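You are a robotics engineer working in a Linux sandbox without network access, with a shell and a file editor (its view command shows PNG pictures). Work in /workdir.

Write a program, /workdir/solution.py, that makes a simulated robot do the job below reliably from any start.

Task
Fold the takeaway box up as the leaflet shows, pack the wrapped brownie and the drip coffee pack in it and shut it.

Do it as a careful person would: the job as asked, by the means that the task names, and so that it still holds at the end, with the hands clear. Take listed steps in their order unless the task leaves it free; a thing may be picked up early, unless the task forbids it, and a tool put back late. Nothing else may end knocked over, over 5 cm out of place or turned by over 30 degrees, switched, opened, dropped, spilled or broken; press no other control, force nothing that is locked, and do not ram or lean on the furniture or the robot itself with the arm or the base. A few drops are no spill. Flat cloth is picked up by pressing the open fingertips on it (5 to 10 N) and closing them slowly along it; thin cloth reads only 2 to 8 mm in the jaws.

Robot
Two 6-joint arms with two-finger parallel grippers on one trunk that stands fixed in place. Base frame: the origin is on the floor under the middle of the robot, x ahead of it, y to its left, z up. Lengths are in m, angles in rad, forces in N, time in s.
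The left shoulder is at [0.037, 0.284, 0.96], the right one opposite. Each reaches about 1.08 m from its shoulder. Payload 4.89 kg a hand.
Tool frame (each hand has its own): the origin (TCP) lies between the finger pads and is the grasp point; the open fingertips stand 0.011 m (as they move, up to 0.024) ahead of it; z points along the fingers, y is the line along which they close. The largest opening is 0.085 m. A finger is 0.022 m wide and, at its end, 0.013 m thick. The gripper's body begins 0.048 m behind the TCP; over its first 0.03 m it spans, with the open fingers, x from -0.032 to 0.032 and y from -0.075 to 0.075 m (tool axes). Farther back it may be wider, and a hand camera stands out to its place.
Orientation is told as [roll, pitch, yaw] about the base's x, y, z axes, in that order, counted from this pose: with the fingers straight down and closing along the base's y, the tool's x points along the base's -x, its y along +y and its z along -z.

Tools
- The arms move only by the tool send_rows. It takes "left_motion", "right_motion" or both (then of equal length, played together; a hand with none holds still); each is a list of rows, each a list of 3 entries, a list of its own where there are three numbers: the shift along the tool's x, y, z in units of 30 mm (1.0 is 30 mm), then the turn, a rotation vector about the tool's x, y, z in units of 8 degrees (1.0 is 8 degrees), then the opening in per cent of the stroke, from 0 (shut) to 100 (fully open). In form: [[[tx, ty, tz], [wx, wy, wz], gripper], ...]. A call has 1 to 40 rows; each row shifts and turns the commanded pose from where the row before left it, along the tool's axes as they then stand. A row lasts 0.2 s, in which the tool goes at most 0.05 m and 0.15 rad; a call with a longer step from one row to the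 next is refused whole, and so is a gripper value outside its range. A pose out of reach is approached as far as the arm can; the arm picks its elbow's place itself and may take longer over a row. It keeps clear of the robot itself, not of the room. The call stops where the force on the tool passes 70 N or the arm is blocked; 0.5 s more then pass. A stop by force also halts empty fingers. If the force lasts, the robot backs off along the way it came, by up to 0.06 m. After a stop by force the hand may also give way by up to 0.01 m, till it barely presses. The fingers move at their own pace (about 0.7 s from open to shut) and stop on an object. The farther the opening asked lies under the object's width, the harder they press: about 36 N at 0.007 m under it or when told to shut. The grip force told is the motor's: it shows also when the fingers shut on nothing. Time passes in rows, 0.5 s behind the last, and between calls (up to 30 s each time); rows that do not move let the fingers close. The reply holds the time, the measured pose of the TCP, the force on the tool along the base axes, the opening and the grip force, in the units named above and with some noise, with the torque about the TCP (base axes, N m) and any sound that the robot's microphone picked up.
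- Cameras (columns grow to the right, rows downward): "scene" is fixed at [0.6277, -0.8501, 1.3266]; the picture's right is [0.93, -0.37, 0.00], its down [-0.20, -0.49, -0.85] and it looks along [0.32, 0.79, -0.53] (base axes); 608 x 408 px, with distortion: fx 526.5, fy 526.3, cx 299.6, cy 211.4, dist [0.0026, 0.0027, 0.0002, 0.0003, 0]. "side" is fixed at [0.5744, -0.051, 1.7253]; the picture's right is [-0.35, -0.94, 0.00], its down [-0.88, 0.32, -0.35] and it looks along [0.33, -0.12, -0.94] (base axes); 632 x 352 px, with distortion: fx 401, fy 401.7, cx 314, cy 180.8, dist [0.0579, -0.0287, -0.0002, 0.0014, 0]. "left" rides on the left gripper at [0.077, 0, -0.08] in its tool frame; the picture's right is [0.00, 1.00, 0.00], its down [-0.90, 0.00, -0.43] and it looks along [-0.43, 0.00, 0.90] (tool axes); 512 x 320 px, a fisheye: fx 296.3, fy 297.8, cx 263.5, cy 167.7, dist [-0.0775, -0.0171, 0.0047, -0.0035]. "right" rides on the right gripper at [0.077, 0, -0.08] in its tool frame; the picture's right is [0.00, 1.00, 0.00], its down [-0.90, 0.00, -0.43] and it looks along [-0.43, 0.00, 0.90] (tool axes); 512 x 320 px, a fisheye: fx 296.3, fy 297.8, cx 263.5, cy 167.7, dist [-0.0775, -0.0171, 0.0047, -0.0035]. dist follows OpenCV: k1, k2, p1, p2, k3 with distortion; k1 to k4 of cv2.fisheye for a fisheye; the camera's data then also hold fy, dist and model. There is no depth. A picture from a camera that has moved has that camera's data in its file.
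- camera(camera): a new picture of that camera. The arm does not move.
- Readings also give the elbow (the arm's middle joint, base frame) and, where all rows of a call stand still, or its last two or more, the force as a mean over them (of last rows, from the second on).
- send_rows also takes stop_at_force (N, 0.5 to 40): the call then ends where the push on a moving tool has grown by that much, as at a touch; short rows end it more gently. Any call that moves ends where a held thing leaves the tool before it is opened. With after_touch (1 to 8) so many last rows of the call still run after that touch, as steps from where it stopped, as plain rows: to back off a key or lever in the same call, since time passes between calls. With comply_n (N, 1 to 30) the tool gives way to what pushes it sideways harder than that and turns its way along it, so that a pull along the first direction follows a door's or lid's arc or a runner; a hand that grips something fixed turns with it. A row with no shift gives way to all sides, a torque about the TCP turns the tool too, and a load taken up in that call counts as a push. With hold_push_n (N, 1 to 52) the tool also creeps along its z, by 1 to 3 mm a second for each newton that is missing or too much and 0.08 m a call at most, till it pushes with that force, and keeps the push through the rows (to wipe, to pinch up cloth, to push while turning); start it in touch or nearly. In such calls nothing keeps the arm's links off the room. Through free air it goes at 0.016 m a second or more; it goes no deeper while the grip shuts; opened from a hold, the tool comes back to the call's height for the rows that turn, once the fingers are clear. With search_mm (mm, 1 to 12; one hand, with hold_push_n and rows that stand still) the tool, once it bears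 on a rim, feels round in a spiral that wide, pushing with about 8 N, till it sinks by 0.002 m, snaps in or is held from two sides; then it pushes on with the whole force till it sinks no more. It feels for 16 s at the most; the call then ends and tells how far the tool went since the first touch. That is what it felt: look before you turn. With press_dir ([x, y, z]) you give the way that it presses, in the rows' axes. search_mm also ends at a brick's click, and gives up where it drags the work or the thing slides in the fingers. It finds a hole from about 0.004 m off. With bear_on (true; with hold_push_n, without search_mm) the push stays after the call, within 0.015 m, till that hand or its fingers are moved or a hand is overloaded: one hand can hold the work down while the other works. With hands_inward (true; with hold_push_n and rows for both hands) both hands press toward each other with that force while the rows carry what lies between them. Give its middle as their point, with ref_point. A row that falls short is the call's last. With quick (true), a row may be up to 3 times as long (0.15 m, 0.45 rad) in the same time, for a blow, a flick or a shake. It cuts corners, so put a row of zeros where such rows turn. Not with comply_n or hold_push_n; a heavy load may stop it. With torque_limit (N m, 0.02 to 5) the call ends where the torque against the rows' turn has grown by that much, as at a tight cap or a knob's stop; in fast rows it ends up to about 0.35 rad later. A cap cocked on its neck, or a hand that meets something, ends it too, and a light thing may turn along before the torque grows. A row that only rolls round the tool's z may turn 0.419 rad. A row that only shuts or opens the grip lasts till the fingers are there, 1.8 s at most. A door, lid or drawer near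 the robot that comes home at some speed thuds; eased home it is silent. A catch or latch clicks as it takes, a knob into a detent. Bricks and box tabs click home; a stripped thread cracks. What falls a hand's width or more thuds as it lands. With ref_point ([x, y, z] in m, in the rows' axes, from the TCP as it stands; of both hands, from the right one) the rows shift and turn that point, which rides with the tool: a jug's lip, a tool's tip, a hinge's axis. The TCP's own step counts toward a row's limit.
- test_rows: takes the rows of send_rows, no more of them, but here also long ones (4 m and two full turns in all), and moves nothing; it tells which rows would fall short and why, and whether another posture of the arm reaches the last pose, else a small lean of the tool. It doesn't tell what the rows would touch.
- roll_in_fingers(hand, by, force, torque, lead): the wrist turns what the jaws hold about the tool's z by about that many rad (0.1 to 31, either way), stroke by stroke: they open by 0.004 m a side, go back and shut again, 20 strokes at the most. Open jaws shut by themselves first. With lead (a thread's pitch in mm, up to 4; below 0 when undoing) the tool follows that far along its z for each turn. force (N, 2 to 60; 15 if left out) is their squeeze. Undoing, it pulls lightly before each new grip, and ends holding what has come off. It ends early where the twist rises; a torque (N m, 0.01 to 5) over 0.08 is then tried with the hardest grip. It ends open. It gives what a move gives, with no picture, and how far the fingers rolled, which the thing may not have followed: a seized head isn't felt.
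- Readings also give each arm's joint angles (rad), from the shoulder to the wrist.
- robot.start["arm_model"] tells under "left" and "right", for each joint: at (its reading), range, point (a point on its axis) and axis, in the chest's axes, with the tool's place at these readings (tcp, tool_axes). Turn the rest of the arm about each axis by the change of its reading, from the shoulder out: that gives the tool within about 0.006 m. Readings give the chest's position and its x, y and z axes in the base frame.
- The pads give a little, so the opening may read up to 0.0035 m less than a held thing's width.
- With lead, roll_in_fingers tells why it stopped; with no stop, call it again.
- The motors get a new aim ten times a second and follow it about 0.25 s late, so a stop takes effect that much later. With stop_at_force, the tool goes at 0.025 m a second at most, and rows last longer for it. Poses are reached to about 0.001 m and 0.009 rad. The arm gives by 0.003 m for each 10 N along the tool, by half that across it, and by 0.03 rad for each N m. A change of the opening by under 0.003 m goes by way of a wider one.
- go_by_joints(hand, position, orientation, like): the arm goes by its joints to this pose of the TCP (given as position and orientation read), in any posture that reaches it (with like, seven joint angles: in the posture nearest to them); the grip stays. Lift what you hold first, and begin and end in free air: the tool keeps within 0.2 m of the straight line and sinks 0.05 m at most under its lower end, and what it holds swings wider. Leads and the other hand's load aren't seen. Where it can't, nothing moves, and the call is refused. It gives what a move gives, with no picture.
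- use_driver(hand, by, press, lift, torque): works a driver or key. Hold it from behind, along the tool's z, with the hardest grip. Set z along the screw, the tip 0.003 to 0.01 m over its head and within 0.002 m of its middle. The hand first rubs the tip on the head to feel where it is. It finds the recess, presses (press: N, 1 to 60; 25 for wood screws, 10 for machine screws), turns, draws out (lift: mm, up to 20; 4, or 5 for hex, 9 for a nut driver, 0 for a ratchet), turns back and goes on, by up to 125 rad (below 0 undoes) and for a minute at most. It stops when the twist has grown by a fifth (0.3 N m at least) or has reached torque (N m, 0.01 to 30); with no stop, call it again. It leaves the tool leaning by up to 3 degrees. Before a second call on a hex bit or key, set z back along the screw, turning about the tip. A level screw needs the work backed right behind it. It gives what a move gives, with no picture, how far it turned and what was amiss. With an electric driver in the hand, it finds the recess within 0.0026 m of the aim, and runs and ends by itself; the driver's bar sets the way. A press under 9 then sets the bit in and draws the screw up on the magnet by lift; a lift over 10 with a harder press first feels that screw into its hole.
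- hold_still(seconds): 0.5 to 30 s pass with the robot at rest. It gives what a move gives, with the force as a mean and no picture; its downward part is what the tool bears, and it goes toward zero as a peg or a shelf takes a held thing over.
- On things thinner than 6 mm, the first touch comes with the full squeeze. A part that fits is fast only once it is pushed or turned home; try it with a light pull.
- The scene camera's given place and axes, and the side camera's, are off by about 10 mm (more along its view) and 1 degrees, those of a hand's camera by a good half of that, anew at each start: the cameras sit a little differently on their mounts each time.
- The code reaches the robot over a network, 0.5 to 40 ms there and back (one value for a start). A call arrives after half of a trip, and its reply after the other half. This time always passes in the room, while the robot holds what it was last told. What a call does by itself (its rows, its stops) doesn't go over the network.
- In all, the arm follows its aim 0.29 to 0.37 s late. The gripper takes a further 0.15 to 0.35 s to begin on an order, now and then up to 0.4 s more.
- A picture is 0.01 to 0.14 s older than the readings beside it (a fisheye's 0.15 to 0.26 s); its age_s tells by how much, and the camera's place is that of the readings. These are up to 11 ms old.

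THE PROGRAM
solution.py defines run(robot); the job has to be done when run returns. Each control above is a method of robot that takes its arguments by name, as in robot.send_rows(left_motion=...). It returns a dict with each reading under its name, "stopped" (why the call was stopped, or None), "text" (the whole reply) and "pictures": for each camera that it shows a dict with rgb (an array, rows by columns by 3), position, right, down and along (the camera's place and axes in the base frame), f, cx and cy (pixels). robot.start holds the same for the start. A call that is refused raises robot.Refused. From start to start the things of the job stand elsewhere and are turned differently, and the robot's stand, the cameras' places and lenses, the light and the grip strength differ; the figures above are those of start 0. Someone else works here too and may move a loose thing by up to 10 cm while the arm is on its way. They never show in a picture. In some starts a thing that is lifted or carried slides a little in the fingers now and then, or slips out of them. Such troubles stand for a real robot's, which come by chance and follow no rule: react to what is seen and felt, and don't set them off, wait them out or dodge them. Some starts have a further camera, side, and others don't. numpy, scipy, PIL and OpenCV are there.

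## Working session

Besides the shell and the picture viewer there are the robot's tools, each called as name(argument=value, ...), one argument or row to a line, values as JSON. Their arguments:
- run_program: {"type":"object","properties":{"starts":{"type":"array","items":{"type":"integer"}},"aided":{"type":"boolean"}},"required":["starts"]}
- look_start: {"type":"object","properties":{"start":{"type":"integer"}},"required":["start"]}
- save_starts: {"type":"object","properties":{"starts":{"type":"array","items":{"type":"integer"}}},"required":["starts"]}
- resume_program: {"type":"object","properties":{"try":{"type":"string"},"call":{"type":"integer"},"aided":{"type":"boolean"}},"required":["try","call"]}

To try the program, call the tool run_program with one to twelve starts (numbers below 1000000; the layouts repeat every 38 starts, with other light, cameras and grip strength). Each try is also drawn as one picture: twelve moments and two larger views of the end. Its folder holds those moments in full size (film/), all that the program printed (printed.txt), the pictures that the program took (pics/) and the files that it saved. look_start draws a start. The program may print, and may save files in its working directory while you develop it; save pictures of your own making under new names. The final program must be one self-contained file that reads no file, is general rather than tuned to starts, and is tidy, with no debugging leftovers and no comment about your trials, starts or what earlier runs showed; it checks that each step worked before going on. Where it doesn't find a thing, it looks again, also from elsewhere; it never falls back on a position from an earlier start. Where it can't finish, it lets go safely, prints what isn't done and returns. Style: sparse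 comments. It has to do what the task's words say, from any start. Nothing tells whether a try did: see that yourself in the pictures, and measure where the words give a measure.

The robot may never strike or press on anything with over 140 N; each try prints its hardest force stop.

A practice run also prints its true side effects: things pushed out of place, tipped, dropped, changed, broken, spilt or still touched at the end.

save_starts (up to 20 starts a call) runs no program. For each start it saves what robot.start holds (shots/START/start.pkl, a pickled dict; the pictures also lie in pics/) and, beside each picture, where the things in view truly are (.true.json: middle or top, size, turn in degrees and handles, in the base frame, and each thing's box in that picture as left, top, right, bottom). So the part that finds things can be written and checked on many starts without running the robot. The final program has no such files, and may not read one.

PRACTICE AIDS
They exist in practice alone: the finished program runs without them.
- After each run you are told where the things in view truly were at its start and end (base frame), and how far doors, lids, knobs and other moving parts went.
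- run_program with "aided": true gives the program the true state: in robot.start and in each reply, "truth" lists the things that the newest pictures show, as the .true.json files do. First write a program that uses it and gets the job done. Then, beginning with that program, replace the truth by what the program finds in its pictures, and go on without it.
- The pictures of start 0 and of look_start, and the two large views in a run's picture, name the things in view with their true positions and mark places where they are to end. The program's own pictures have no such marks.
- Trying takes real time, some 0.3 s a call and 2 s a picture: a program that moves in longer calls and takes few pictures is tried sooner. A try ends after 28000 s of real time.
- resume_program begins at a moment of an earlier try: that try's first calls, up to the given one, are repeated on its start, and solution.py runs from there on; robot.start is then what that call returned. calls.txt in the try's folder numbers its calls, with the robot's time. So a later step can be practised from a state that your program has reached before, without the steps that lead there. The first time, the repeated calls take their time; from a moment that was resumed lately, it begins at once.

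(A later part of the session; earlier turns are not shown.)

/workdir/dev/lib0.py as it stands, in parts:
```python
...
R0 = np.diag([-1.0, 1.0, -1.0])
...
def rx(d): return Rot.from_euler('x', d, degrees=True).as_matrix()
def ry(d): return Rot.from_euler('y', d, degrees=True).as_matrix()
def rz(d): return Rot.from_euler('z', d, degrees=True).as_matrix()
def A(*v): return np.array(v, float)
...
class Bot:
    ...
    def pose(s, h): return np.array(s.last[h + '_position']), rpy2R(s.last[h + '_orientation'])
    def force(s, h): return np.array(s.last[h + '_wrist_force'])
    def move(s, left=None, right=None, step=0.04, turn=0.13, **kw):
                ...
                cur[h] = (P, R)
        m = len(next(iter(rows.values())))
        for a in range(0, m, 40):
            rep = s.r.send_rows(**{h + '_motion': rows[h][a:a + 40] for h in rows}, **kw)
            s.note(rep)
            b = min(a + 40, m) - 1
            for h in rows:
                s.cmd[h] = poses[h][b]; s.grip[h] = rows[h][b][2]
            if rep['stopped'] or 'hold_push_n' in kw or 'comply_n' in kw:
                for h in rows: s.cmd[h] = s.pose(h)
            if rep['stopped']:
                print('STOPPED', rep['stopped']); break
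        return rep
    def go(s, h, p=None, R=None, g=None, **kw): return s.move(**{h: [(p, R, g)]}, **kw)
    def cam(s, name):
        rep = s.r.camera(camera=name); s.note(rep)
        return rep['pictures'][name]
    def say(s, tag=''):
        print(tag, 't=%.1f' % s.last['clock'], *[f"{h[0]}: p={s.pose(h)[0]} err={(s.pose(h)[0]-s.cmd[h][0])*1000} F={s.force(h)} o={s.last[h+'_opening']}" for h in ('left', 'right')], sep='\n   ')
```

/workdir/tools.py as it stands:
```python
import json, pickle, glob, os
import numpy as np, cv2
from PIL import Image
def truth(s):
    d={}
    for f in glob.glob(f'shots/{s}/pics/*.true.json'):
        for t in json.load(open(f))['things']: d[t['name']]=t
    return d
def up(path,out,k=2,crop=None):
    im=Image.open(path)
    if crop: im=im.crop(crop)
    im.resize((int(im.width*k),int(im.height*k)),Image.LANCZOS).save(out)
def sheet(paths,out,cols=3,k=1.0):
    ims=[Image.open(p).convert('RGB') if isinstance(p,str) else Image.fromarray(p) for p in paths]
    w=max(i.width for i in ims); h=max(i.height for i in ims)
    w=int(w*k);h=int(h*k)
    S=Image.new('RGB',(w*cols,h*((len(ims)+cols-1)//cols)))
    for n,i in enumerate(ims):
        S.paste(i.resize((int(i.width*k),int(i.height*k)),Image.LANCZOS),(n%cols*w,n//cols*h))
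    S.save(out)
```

```bash
cd /workdir; ls -R runs/003_start2 | head -80; cat runs/003_start2/calls.txt; head -c 5000 runs/003_start2/printed.txt | tail -c 2000
```

```text
runs/003_start2:
calls.txt
film
film.png
pics
printed.txt
solution.py

runs/003_start2/film:
00_0s.png
01_5s.png
02_5s.png
03_10s.png
04_10s.png
05_18s.png
06_18s.png
07_18s.png
08_18s.png
09_23s.png
10_23s.png
11_23s.png

runs/003_start2/pics:
000_left.json
000_left.png
000_right.json
000_right.png
000_scene.json
000_scene.png
000_side.json
000_side.png
002_left.json
002_left.png
004_left.json
004_left.png
007_left.json
007_left.png
009_left.json
009_left.png
011_left.json
011_left.png
013_left.json
013_left.png
016_left.json
016_left.png
018_left.json
018_left.png
022_right.json
022_right.png
023_left.json
023_left.png
024_scene.json
024_scene.png
025_side.json
025_side.png
027_right.json
027_right.png
030_right.json
030_right.png
1 2.5 s send_rows
2 2.5 s camera
3 3.9 s send_rows
4 3.9 s camera
5 5.3 s send_rows
6 5.3 s camera
7 6.1 s send_rows
8 6.1 s camera
9 7.8 s send_rows
10 7.8 s camera
11 9.0 s send_rows
12 9.0 s camera
13 10.4 s send_rows
14 10.5 s camera
15 11.6 s send_rows
16 11.7 s camera
17 14.0 s send_rows
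18 17.6 s send_rows
19 17.6 s camera
20 17.6 s camera
21 17.7 s camera
22 17.7 s camera
23 20.9 s send_rows
24 20.9 s camera
25 22.8 s send_rows
26 22.8 s camera
 [0.893, 0.037, 0.749], 'now': 0.0, 'shut_open': [90.0, 0.0]}]
['Refused', 'start']
2.926640510559082 clock: 2.5
left_position: [0.9285, 0.0602, 1.0011]
left_orientation: [0.0, -0.782, 0.0]
left_wrist_force: [-0.6, 0.7, 0.4]
left_torque: [0.03, -0.02, -0.01]
left_opening: 0.085
left_grasp_force: 0.1
left_joint angles: [0.304, 0.888, 0.0, 1.005, 2.651, 1.785, 0.22]
left_elbow: [0.3728, 0.3141, 1.2298]
right_position: [0.6343, -0.2683, 1.076]
right_orientation: [0.0, 0.0, 0.0]
right_wrist_force: [-0.8, 0.1, 0.5]
right_torque: [-0.01, 0.01, -0.03]
right_opening: 0.085
right_grasp_force: 0.1
right_joint angles: [0.031, 0.216, 0.0, 1.501, 1.717, 1.571, 0.031]
right_elbow: [0.149, -0.4119, 1.3748]
left joints allow a turn about the tool's z of: [3.142, -2.793]
chest position: [-0.0, 0.0001, 0.9598]
chest axes: [[1.0, -0.0001, 0.0002], [0.0001, 1.0, 0.0001], [-0.0002, -0.0001, 1.0]] ['stopped', 'text', 'clock', 'left_position', 'left_orientation', 'left_wrist_force', 'left_torque', 'left_opening', 'left_grasp_force', 'left_joint angles', 'left_elbow', 'right_position', 'right_orientation', 'right_wrist_force', 'right_torque', 'right_opening', 'right_grasp_force', 'right_joint angles', 'right_elbow', "left joints allow a turn about the tool's z of", 'chest position', 'chest axes', 'truth', 'pictures'] []
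2.3638410568237305

   t=3.9
   l: p=[0.9984 0.0596 0.9478] err=[-1.6 -0.4 -2.2] F=[-0.5  0.7 -0.4] o=0.085
   r: p=[ 0.6347 -0.2681  1.0757] err=[ 0.2  0.1 -0.1] F=[0.1 0.6 0. ] o=0.085

   t=5.3
   l: p=[ 1.0007 -0.0151  0.9506] err=[ 0.7 24.9  0.6] F=[-0.5 -0.1 -0.1] o=0.085
   r: p=[ 0.6342 -0.2682  1.0761] err=[-0.3  0.   0.3] F=[-0.6  0.1  0. ] o=0.085

   t=6.1
   l: p=[ 0.9994 -0.0189  0.9504] err=[ -0.6 121.1   0.4] F=[ 0.1 -0.8 -0.1] o=0.085
   r: p=[ 0.6343 -0.268   1.0759] err=[-0.2  0.2  0.1] F=[-0.6 -0.3  0.9] o=0.085

   t=7.8
   l: p=[0.9081 0.0314 0.9651] err=[ 88.1  71.4 -14.9] F=[0.1 0.4 0.1] o=0.085
   r: p=[ 0.6344 -0.2679  1.0759] err=[-0.1  0.3  0.1] 
```

View /workdir/runs/003_start2/film.png

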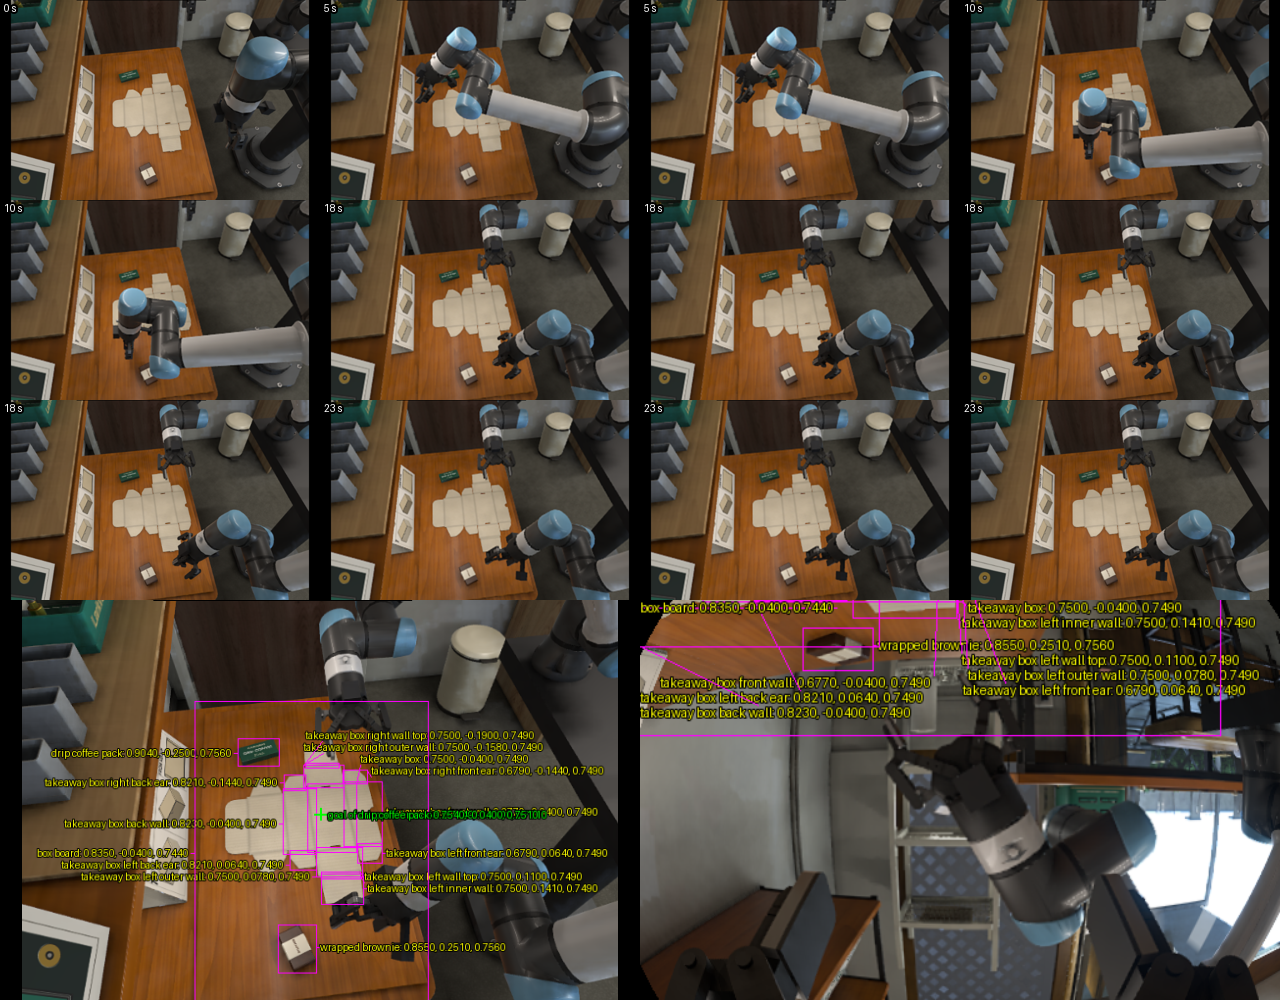

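```bash
cd /workdir; python3 -c "
from tools import *
p='runs/003_start2/pics/'
sheet([p+x+'.png' for x in ['002_left','004_left','007_left','011_left','013_left','018_left']],'v/a.png',2,1.8)
"; cat runs/003_start2/pics/004_left.json
```

```text
{"position": [0.8878, 0.058, 0.9606], "right": [-0.0025, 1.0, -0.0019], "down": [0.4172, 0.0027, 0.9088], "along": [0.9088, 0.0015, -0.4172], "f": 296.3, "cx": 263.5, "cy": 167.7, "fy": 297.8, "dist": [-0.0775, -0.0171, 0.0047, -0.0035], "model": "fisheye", "age_s": 0.255}
```

View /workdir/v/a.png

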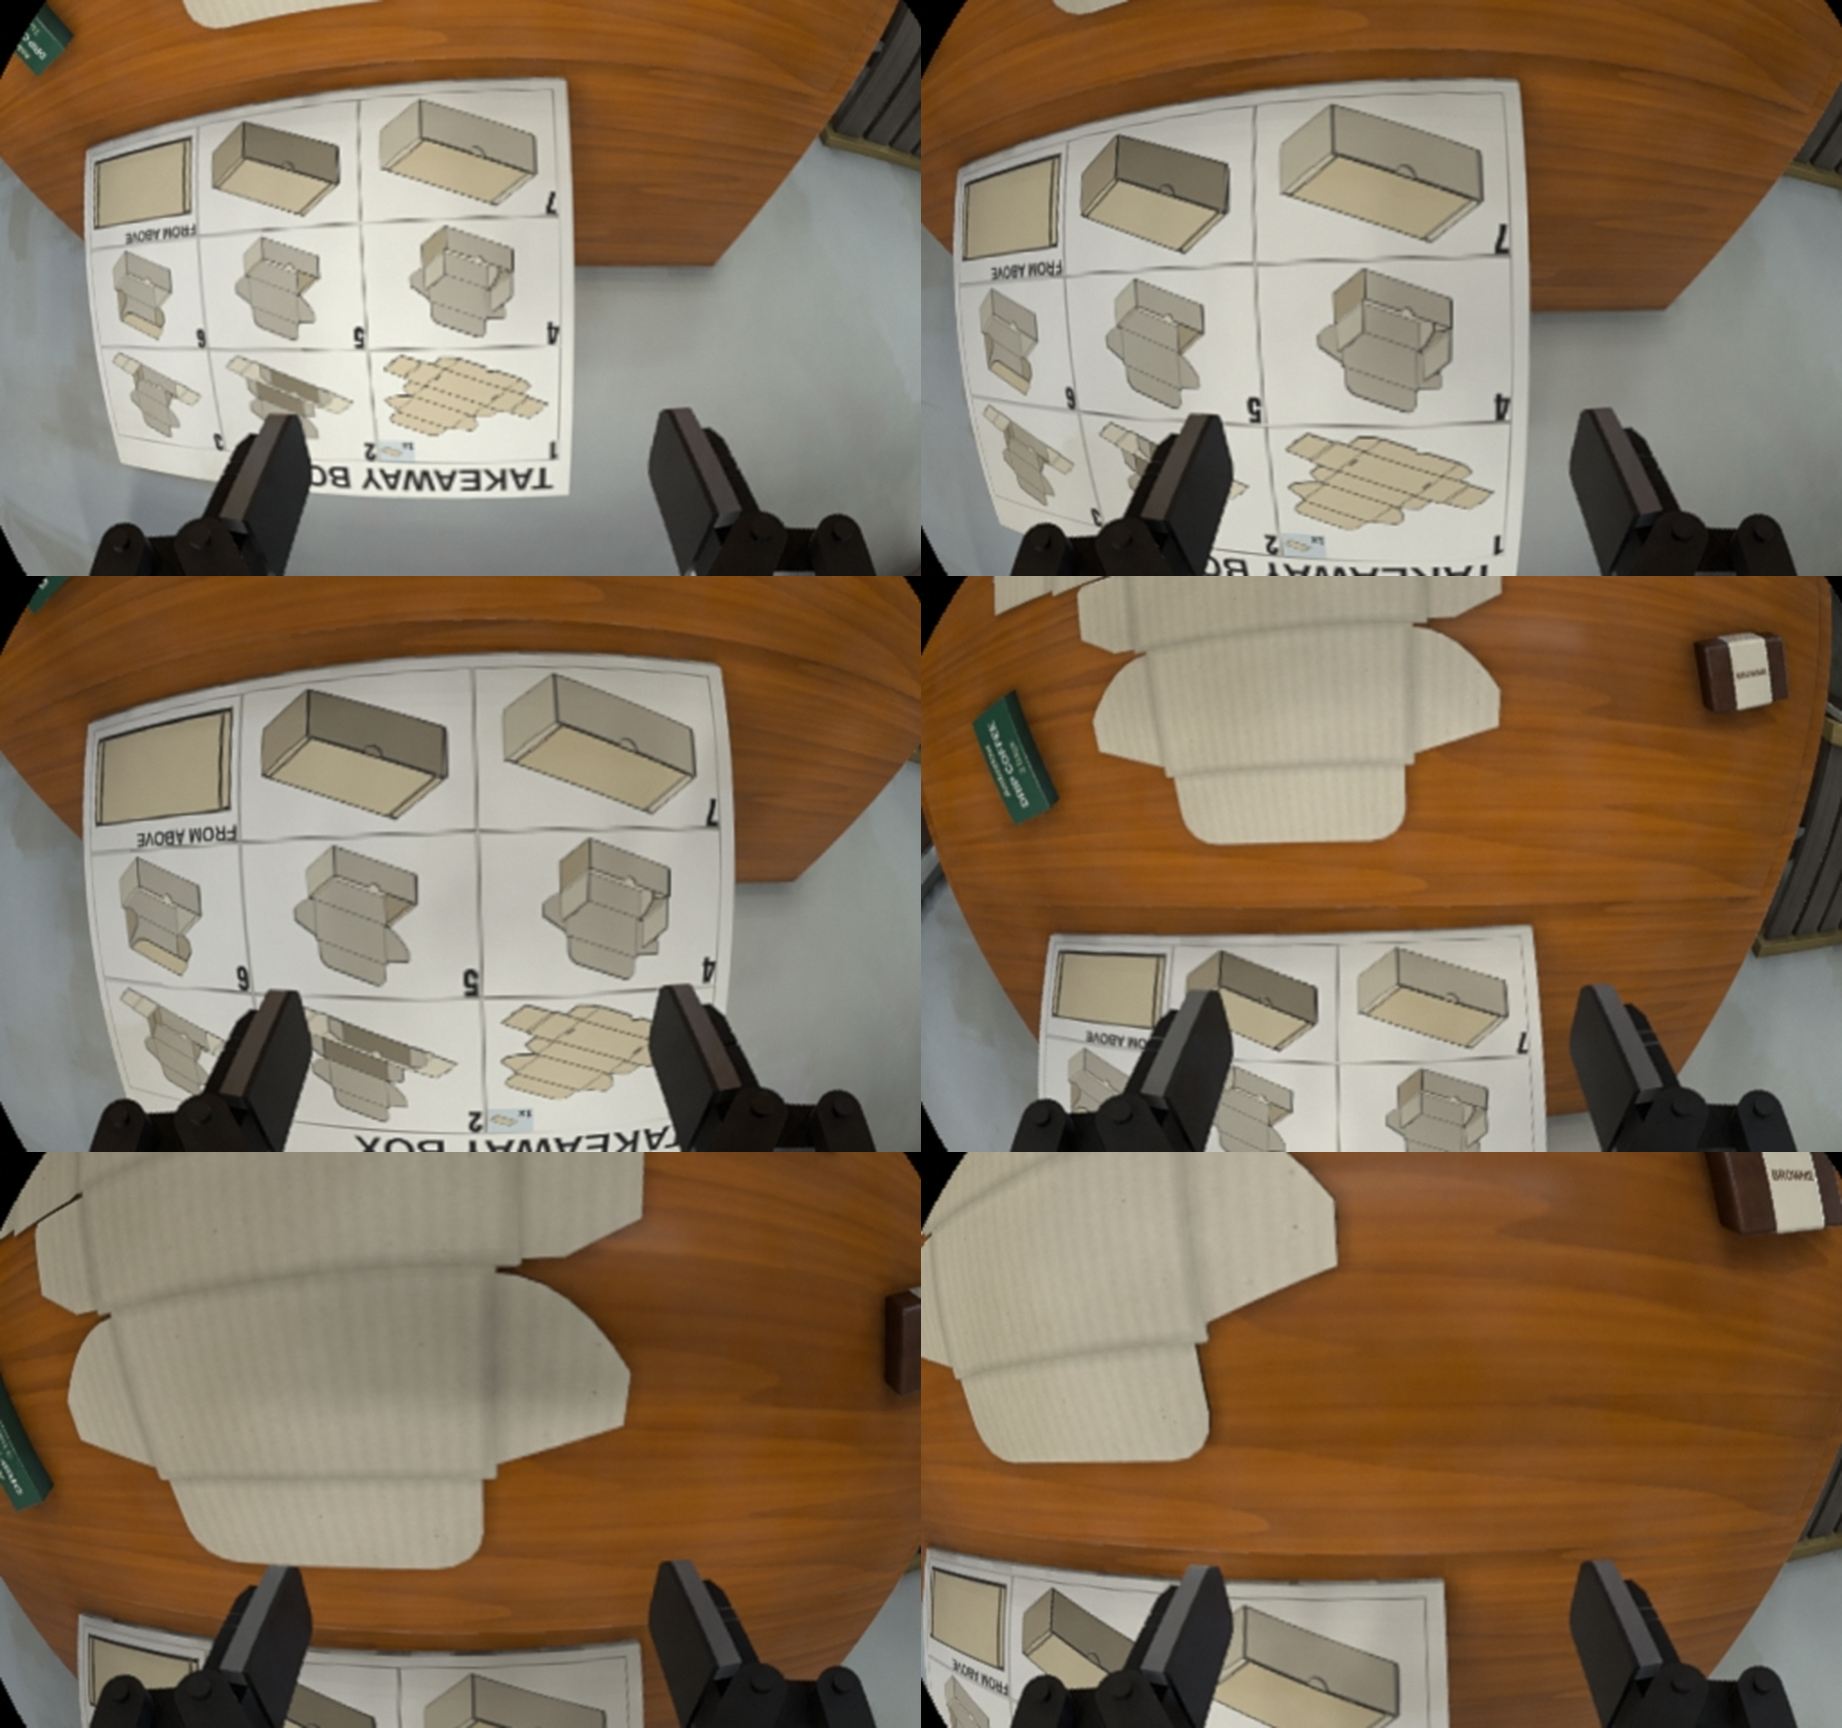

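```bash
cd /workdir; python3 - <<'EOF'
from tools import *
for s in range(38):
    d=truth(s)
    for k in ('takeaway box lid','takeaway box tuck flap'):
        if k in d: print(s,d['takeaway box']['centre'],d['takeaway box']['yaw'],d[k])
EOF
python3 - <<'EOF'
import re
s=open('/workdir/dev/lib0.py').read()
s=s.replace("""            if rep['stopped'] or 'hold_push_n' in kw or 'comply_n' in kw:
                for h in rows: s.cmd[h] = s.pose(h)
""","""            if rep['stopped'] or 'hold_push_n' in kw or 'comply_n' in kw:
                for h in rows: s.cmd[h] = s.pose(h)
            for h in rows:
                e = np.linalg.norm(s.pose(h)[0] - s.cmd[h][0])
                if e > 0.008:
                    print('SHORT', h, e, [l for l in rep['text'].split('\\n') if not l.startswith(('left_', 'right_', 'chest', 'clock'))]); s.cmd[h] = s.pose(h)
""")
open('/workdir/dev/lib0.py','w').write(s)
EOF
cat > dev/e2.py <<'EOF'
def other(rep): return [l for l in rep['text'].split('\n') if not l.startswith(('left_', 'right_', 'chest', 'clock'))]
def run(robot):
    b = Bot(robot)
    b.move(left=[(A(0.6,0.25,1.0),R0,0)], right=[(A(0.80,-0.04,0.95), ry(15)@R0,100)])
    robot.hold_still(seconds=0.5); b.cam('right')
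    for x,y in ((0.74,-0.04),(0.74,-0.16),(0.85,-0.08)):
        b.go('right', A(x,y,0.83), ry(15)@R0); robot.hold_still(seconds=0.5); b.cam('right')
    b.go('right', A(0.65,-0.15,1.0), R0)
    b.move(left=[(A(0.65,0.08,0.98),R0,0)], right=[(A(0.65,-0.06,0.90), rx(65)@rz(-90)@R0,100)])
    robot.hold_still(seconds=0.5); b.cam('right'); b.say()
    b.go('left', None, rz(-90)@R0, 0); robot.hold_still(seconds=0.5); b.cam('right')
    b.move(left=[(None,None,50)]*4); b.cam('right'); b.say()
    b.move(left=[(None,None,100)]*4); b.cam('right')
    b.move(left=[(A(0.7,0.15,0.95),R0,0)], right=[(A(0.7,-0.15,0.95),R0,0)])
    for d in (0.1,0.08,0.07,0.06,0.05,0.04):
        r=b.move(left=[(A(0.7,d,0.95),R0,0)], right=[(A(0.7,-d,0.95),R0,0)]); print(d, b.pose('left')[0], b.pose('right')[0], b.force('left'), other(r))
    b.cam('side')
    b.move(left=[(A(0.7,0.15,0.95),rx(-25)@R0,0)], right=[(A(0.7,-0.15,0.95),rx(25)@R0,0)])
    for d in (0.06,0.04,0.03,0.025,0.02):
        r=b.move(left=[(A(0.7,d,0.95),None,0)], right=[(A(0.7,-d,0.95),None,0)]); print(d, b.pose('left')[0], b.pose('right')[0], b.force('left'), other(r))
    b.cam('side')
EOF
cat dev/lib0.py dev/e2.py > solution.py
```

```text
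8 [0.832, 0.004, 0.749] 139.0 {'name': 'takeaway box lid', 'centre': [0.738, -0.106, 0.749], 'moves': 'turns', 'axis': [-0.76, 0.65, 0.0], 'pivot': [0.766, -0.073, 0.749], 'now': -0.0, 'shut_open': [90.0, 0.0], 'box': [32, 163, 87, 250]}
8 [0.832, 0.004, 0.749] 139.0 {'name': 'takeaway box tuck flap', 'centre': [0.694, -0.157, 0.749], 'handles': [[0.682, -0.17, 0.749]], 'moves': 'turns', 'axis': [-0.76, 0.65, 0.0], 'pivot': [0.71, -0.138, 0.749], 'now': -0.0, 'shut_open': [90.0, 0.0], 'box': [20, 152, 49, 220]}
```

run_program(
  starts=[2],
)

```text
start 2: the program ran to its end; ended at 42 s after 38 calls; force stops 0; side effects: none; picture: runs/004_start2/film.png
truly, at the start (base frame, m): takeaway box middle [0.75, -0.04, 0.749], turned -90.0 degrees; wrapped brownie middle [0.855, 0.251, 0.756], turned 109.0 degrees; takeaway box inside top [0.754, -0.04, 0.751], turned -90.0 degrees; drip coffee pack middle [0.904, -0.25, 0.756], turned -167.0 degrees; takeaway box left inner wall middle [0.75, 0.141, 0.749], turned to -0.0 degrees (shut 90.0, open 0.0); takeaway box left wall top middle [0.75, 0.11, 0.749], turned to -0.0 degrees (shut 90.0, open 0.0); takeaway box left front ear middle [0.679, 0.064, 0.749], turned to -0.0 degrees (shut 90.0, open 0.0); takeaway box right inner wall middle [0.75, -0.221, 0.749], turned to -0.0 degrees (shut 90.0, open 0.0); takeaway box left outer wall middle [0.75, 0.078, 0.749], turned to 0.0 degrees (shut 90.0, open 0.0); takeaway box right front ear middle [0.679, -0.144, 0.749], turned to -0.0 degrees (shut 90.0, open 0.0); takeaway box right wall top middle [0.75, -0.19, 0.749], turned to -0.0 degrees (shut 90.0, open 0.0); takeaway box right outer wall middle [0.75, -0.158, 0.749], turned to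 0.0 degrees (shut 90.0, open 0.0); takeaway box left back ear middle [0.821, 0.064, 0.749], turned to 0.0 degrees (shut 90.0, open 0.0); takeaway box right back ear middle [0.821, -0.144, 0.749], turned to 0.0 degrees (shut 90.0, open 0.0); takeaway box front wall middle [0.677, -0.04, 0.749], turned to 0.0 degrees (shut 90.0, open 0.0); takeaway box left lid wing middle [0.894, 0.058, 0.749], turned to 0.0 degrees (shut 90.0, open 0.0)
truly, at the end (base frame, m): takeaway box middle [0.75, -0.04, 0.749], turned -90.0 degrees; wrapped brownie middle [0.855, 0.251, 0.756], turned 109.0 degrees; takeaway box inside top [0.754, -0.04, 0.751], turned -90.0 degrees; drip coffee pack middle [0.904, -0.25, 0.756], turned -167.0 degrees; takeaway box front wall middle [0.677, -0.04, 0.749], turned to 0.0 degrees (shut 90.0, open 0.0); takeaway box left front ear middle [0.679, 0.064, 0.749], turned to -0.0 degrees (shut 90.0, open 0.0); takeaway box left outer wall middle [0.75, 0.078, 0.749], turned to 0.0 degrees (shut 90.0, open 0.0); takeaway box left wall top middle [0.75, 0.11, 0.749], turned to -0.0 degrees (shut 90.0, open 0.0); takeaway box right front ear middle [0.679, -0.144, 0.749], turned to -0.0 degrees (shut 90.0, open 0.0); takeaway box back wall middle [0.823, -0.04, 0.749], turned to -0.0 degrees (shut 90.0, open 0.0); takeaway box left back ear middle [0.821, 0.064, 0.749], turned to 0.0 degrees (shut 90.0, open 0.0); takeaway box left inner wall middle [0.75, 0.141, 0.749], turned to -0.0 degrees (shut 90.0, open 0.0); takeaway box right outer wall middle [0.75, -0.158, 0.749], turned to 0.0 degrees (shut 90.0, open 0.0); box board middle [0.835, -0.04, 0.744], turned -90.0 degrees; takeaway box right back ear middle [0.821, -0.144, 0.749], turned to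 0.0 degrees (shut 90.0, open 0.0); takeaway box right wall top middle [0.75, -0.19, 0.749], turned to -0.0 degrees (shut 90.0, open 0.0)
truly, parts that move: takeaway box left inner wall turns from 90 (shut) to 0 (open) degrees: -0 at the start, -0 to -0 on the way, -0 at the end; takeaway box left wall top turns from 90 (shut) to 0 (open) degrees: -0 at the start, -0 to -0 on the way, -0 at the end; takeaway box left front ear turns from 90 (shut) to 0 (open) degrees: -0 at the start, -0 to -0 on the way, -0 at the end; takeaway box right inner wall turns from 90 (shut) to 0 (open) degrees: -0 at the start, -0 to -0 on the way, -0 at the end; takeaway box left outer wall turns from 90 (shut) to 0 (open) degrees: 0 at the start, 0 to 0 on the way, 0 at the end; takeaway box right front ear turns from 90 (shut) to 0 (open) degrees: -0 at the start, -0 to -0 on the way, -0 at the end; takeaway box right wall top turns from 90 (shut) to 0 (open) degrees: -0 at the start, -0 to -0 on the way, -0 at the end; takeaway box right outer wall turns from 90 (shut) to 0 (open) degrees: 0 at the start, 0 to 0 on the way, 0 at the end
's z of: [2.618, -3.316]"]
0.07 [0.6985 0.0723 0.9503] [ 0.6962 -0.0718  0.9495] [ 0.1 -1.3  0.3] ["left joints allow a turn about the tool's z of: [3.316, -2.618]", "right joints allow a turn about the tool's z of: [2.618, -3.316]"]
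0.06 [0.6982 0.0619 0.9507] [ 0.6968 -0.0625  0.9508] [ 0.7 -0.4 -1.2] ["left joints allow a turn about the tool's z of: [3.316, -2.618]", "right joints allow a turn about the tool's z of: [2.618, -3.316]"]
0.05 [0.6993 0.0534 0.9509] [ 0.6958 -0.0536  0.9495] [-0.7  4.5  0.4] ["left joints allow a turn about the tool's z of: [3.316, -2.618]", "right joints allow a turn about the tool's z of: [2.618, -3.316]"]
SHORT left 0.010786102168995072 ['left hand out of reach, approached as far as the arm can: row 1 (row 1: the arm would meet the other arm; short by 0.006 m and 0.0 rad)', "left joints allow a turn about the tool's z of: [3.316, -2.618]", "right joints allow a turn about the tool's z of: [2.618, -3.316]"]
0.04 [0.6996 0.0507 0.9513] [ 0.6965 -0.0464  0.9501] [-0.1 15.3  1.2] ['left hand out of reach, approached as far as the arm can: row 1 (row 1: the arm would meet the other arm; short by 0.006 m and 0.0 rad)', "left joints allow a turn about the tool's z of: [3.316, -2.618]", "right joints allow a turn about the tool's z of: [2.618, -3.316]"]
0.06 [0.7001 0.0541 0.9498] [ 0.6944 -0.0639  0.9494] [0.  0.6 0.3] ["left joints allow a turn about the tool's z of: [3.142, -2.793]", "right joints allow a turn about the tool's z of: [2.793, -3.142]"]
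0.04 [0.6989 0.0359 0.9494] [ 0.695  -0.0431  0.9486] [-0.4  0.1  0.1] ["left joints allow a turn about the tool's z of: [3.316, -2.793]", "right joints allow a turn about the tool's z of: [2.793, -3.142]"]
0.03 [0.6979 0.0255 0.9486] [ 0.6951 -0.0329  0.9492] [0.  0.4 0. ] ["left joints allow a turn about the tool's z of: [3.316, -2.793]", "right joints allow a turn about the tool's z of: [2.793, -3.316]"]
SHORT right 0.008028075734570492 ["left joints allow a turn about the tool's z of: [3.316, -2.793]", "right joints allow a turn about the tool's z of: [2.793, -3.316]"]
0.025 [0.6991 0.0236 0.9487] [ 0.6965 -0.0322  0.9494] [-1.4  8.5  0.7] ["left joints allow a turn about the tool's z of: [3.316, -2.793]", "right joints allow a turn about the tool's z of: [2.793, -3.316]"]
0.02 [0.7013 0.025  0.9494] [ 0.6996 -0.0269  0.9495] [ 1.3 26.   1.7] ["left joints allow a turn about the tool's z of: [3.316, -2.793]", "right joints allow a turn about the tool's z of: [2.793, -3.316]"]
```

```bash
cd /workdir; ls runs/004_start2/pics/*.png; python3 -c "
from tools import *
import glob
p=sorted(glob.glob('runs/004_start2/pics/*.png'))[4:]
sheet(p,'v/a.png',3,1.0)
"; head -30 runs/004_start2/printed.txt | cut -c1-200
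```

```text
runs/004_start2/pics/000_left.png
runs/004_start2/pics/000_right.png
runs/004_start2/pics/000_scene.png
runs/004_start2/pics/000_side.png
runs/004_start2/pics/003_right.png
runs/004_start2/pics/007_right.png
runs/004_start2/pics/010_right.png
runs/004_start2/pics/014_right.png
runs/004_start2/pics/019_right.png
runs/004_start2/pics/023_right.png
runs/004_start2/pics/025_right.png
runs/004_start2/pics/027_right.png
runs/004_start2/pics/037_side.png
runs/004_start2/pics/045_side.png

   t=17.5
   l: p=[0.6506 0.0798 0.9801] err=[ 0.6 -0.2  0.1] F=[ 0.6 -0.1  0.2] o=0.0002
   r: p=[ 0.6458 -0.0633  0.8999] err=[-4.2 -3.3 -0.1] F=[-0.1 -0.8 -0.3] o=0.085

   t=24.8
   l: p=[0.6495 0.0799 0.9818] err=[-0.5 -0.1  1.8] F=[-0.2 -0.3  0.2] o=0.0422
   r: p=[ 0.6459 -0.0633  0.8998] err=[-4.1 -3.3 -0.2] F=[-0.5  0.1 -0.4] o=0.085
0.1 [0.6969 0.1019 0.9498] [ 0.6944 -0.1007  0.949 ] [-0.3  0.   0.4] ["left joints allow a turn about the tool's z of: [3.316, -2.793]", "right joints allow a turn about the tool's z of: [2.793, -3.3
0.08 [0.6987 0.0825 0.9498] [ 0.6953 -0.0808  0.9495] [-0.1  0.3 -0.1] ["left joints allow a turn about the tool's z of: [3.316, -2.618]", "right joints allow a turn about the tool's z of: [2.618, -3.
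0.07 [0.6985 0.0723 0.9503] [ 0.6962 -0.0718  0.9495] [ 0.1 -1.3  0.3] ["left joints allow a turn about the tool's z of: [3.316, -2.618]", "right joints allow a turn about the tool's z of: [2.618, -3.
0.06 [0.6982 0.0619 0.9507] [ 0.6968 -0.0625  0.9508] [ 0.7 -0.4 -1.2] ["left joints allow a turn about the tool's z of: [3.316, -2.618]", "right joints allow a turn about the tool's z of: [2.618, -3.
0.05 [0.6993 0.0534 0.9509] [ 0.6958 -0.0536  0.9495] [-0.7  4.5  0.4] ["left joints allow a turn about the tool's z of: [3.316, -2.618]", "right joints allow a turn about the tool's z of: [2.618, -3.
SHORT left 0.010786102168995072 ['left hand out of reach, approached as far as the arm can: row 1 (row 1: the arm would meet the other arm; short by 0.006 m and 0.0 rad)', "left joints allow a turn ab
0.04 [0.6996 0.0507 0.9513] [ 0.6965 -0.0464  0.9501] [-0.1 15.3  1.2] ['left hand out of reach, approached as far as the arm can: row 1 (row 1: the arm would meet the other arm; short by 0.006 m and 
0.06 [0.7001 0.0541 0.9498] [ 0.6944 -0.0639  0.9494] [0.  0.6 0.3] ["left joints allow a turn about the tool's z of: [3.142, -2.793]", "right joints allow a turn about the tool's z of: [2.793, -3.142
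0.04 [0.6989 0.0359 0.9494] [ 0.695  -0.0431  0.9486] [-0.4  0.1  0.1] ["left joints allow a turn about the tool's z of: [3.316, -2.793]", "right joints allow a turn about the tool's z of: [2.793, -3.
0.03 [0.6979 0.0255 0.9486] [ 0.6951 -0.0329  0.9492] [0.  0.4 0. ] ["left joints allow a turn about the tool's z of: [3.316, -2.793]", "right joints allow a turn about the tool's z of: [2.793, -3.316
SHORT right 0.008028075734570492 ["left joints allow a turn about the tool's z of: [3.316, -2.793]", "right joints allow a turn about the tool's z of: [2.793, -3.316]"]
0.025 [0.6991 0.0236 0.9487] [ 0.6965 -0.0322  0.9494] [-1.4  8.5  0.7] ["left joints allow a turn about the tool's z of: [3.316, -2.793]", "right joints allow a turn about the tool's z of: [2.793, -3
0.02 [0.7013 0.025  0.9494] [ 0.6996 -0.0269  0.9495] [ 1.3 26.   1.7] ["left joints allow a turn about the tool's z of: [3.316, -2.793]", "right joints allow a turn about the tool's z of: [2.793, -3.
```

View /workdir/v/a.png

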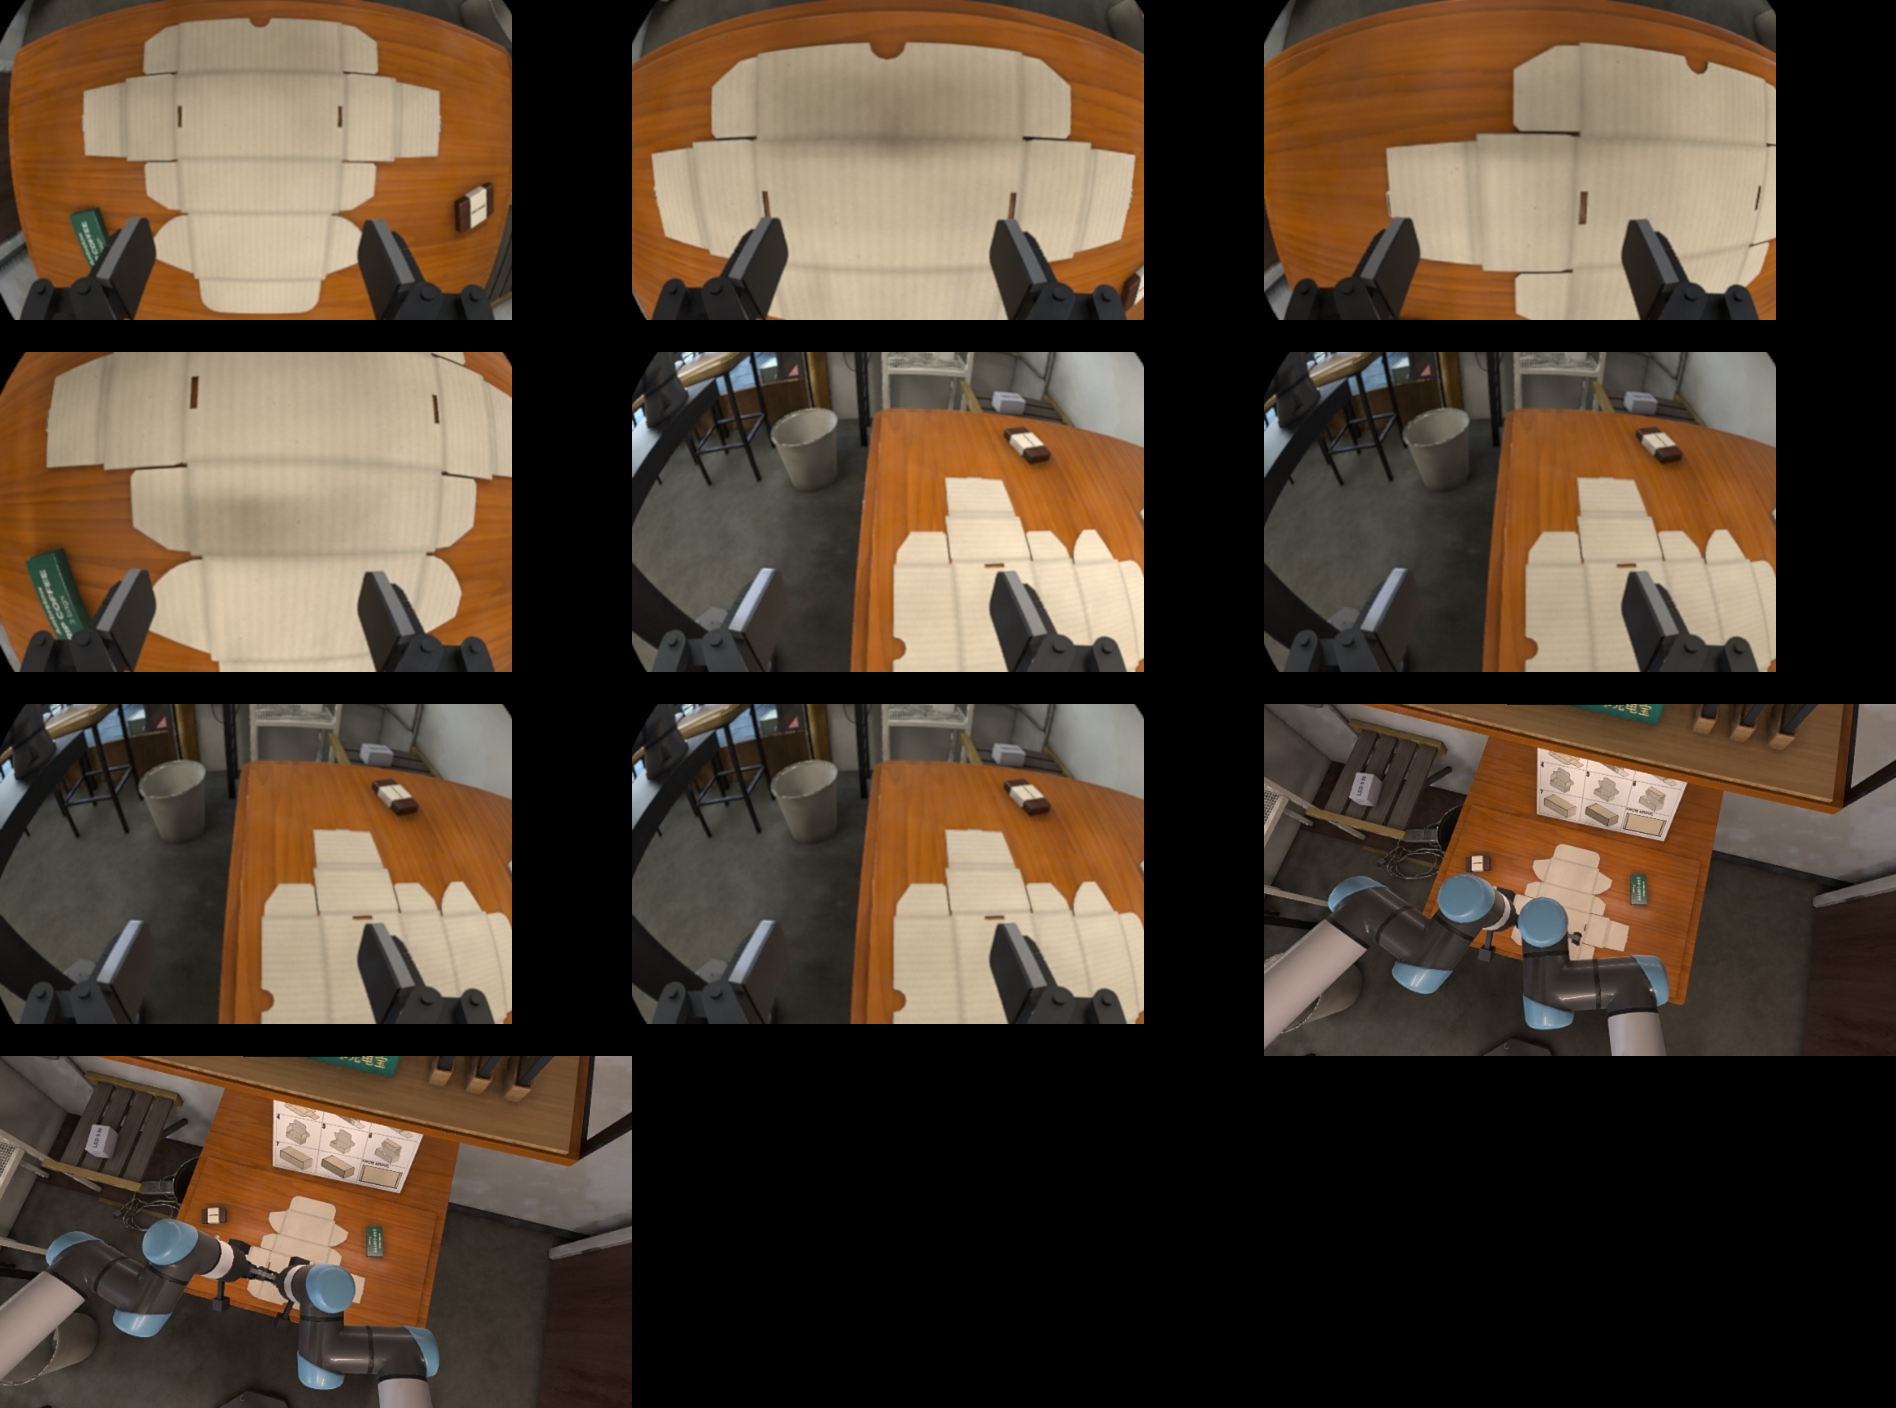

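```bash
cd /workdir; cat >> tools.py <<'EOF'
def loadpic(path):
    c=json.load(open(path.replace('.png','.json')))
    for k in ('position','right','down','along','dist'): c[k]=np.array(c[k],float)
    c['rgb']=np.array(Image.open(path).convert('RGB'))
    return c
def project(c,P):
    P=np.asarray(P,float); d=P-c['position']
    x,y,z=d@c['right'],d@c['down'],d@c['along']
    k=c['dist']
    if c['model']=='fisheye':
        r=np.hypot(x,y)+1e-12; t=np.arctan2(r,z); t2=t*t
        s=t*(1+t2*(k[0]+t2*(k[1]+t2*(k[2]+t2*k[3]))))/r
        s=np.where(t<1.15,s,1e3)
        a,b=x*s,y*s
    else:
        a,b=x/z,y/z; r2=a*a+b*b; s=1+r2*(k[0]+r2*(k[1]+r2*k[4]))
        a,b=a*s+2*k[2]*a*b+k[3]*(r2+2*a*a), b*s+k[2]*(r2+2*b*b)+2*k[3]*a*b
    return np.stack([c['f']*a+c['cx'],c['fy']*b+c['cy']],-1)
def ortho(c,o,ex,ey,xr,yr,res):
    xs=np.arange(xr[0],xr[1],res); ys=np.arange(yr[0],yr[1],res)
    P=np.asarray(o)+xs[None,:,None]*np.asarray(ex)+ys[:,None,None]*np.asarray(ey)
    uv=project(c,P).astype(np.float32)
    return cv2.remap(c['rgb'],uv[...,0],uv[...,1],cv2.INTER_CUBIC)
def grid(im,xr,yr,res,st=0.01):
    im=im.copy()
    o=im.copy()
    for x in np.arange(np.ceil(xr[0]/st)*st,xr[1],st):
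        i=int(round((x-xr[0])/res)); cv2.line(o,(i,0),(i,im.shape[0]),(0,0,255),1)
    for y in np.arange(np.ceil(yr[0]/st)*st,yr[1],st):
        i=int(round((y-yr[0])/res)); cv2.line(o,(0,i),(im.shape[1],i),(0,0,255),1)
    im=cv2.addWeighted(im,0.75,o,0.25,0)
    for x in np.arange(np.ceil(xr[0]/st/2)*st*2,xr[1],2*st):
        cv2.putText(im,'%d'%round(x*1000),(int((x-xr[0])/res)-10,12),0,0.4,(255,255,255),1)
    for y in np.arange(np.ceil(yr[0]/st/2)*st*2,yr[1],2*st):
        cv2.putText(im,'%d'%round(y*1000),(0,int((y-yr[0])/res)+4),0,0.4,(255,255,255),1)
    return im
EOF
python3 -c "
from tools import *
c=loadpic('runs/004_start2/pics/003_right.png')
xr,yr=(-0.23,0.23),(-0.14,0.26)
im=ortho(c,[0.75,-0.04,0.751],[0,1,0],[1,0,0],xr,yr,0.0003)
Image.fromarray(grid(im,xr,yr,0.0003)).save('v/a.png')
"
```

```text
(no output)
```

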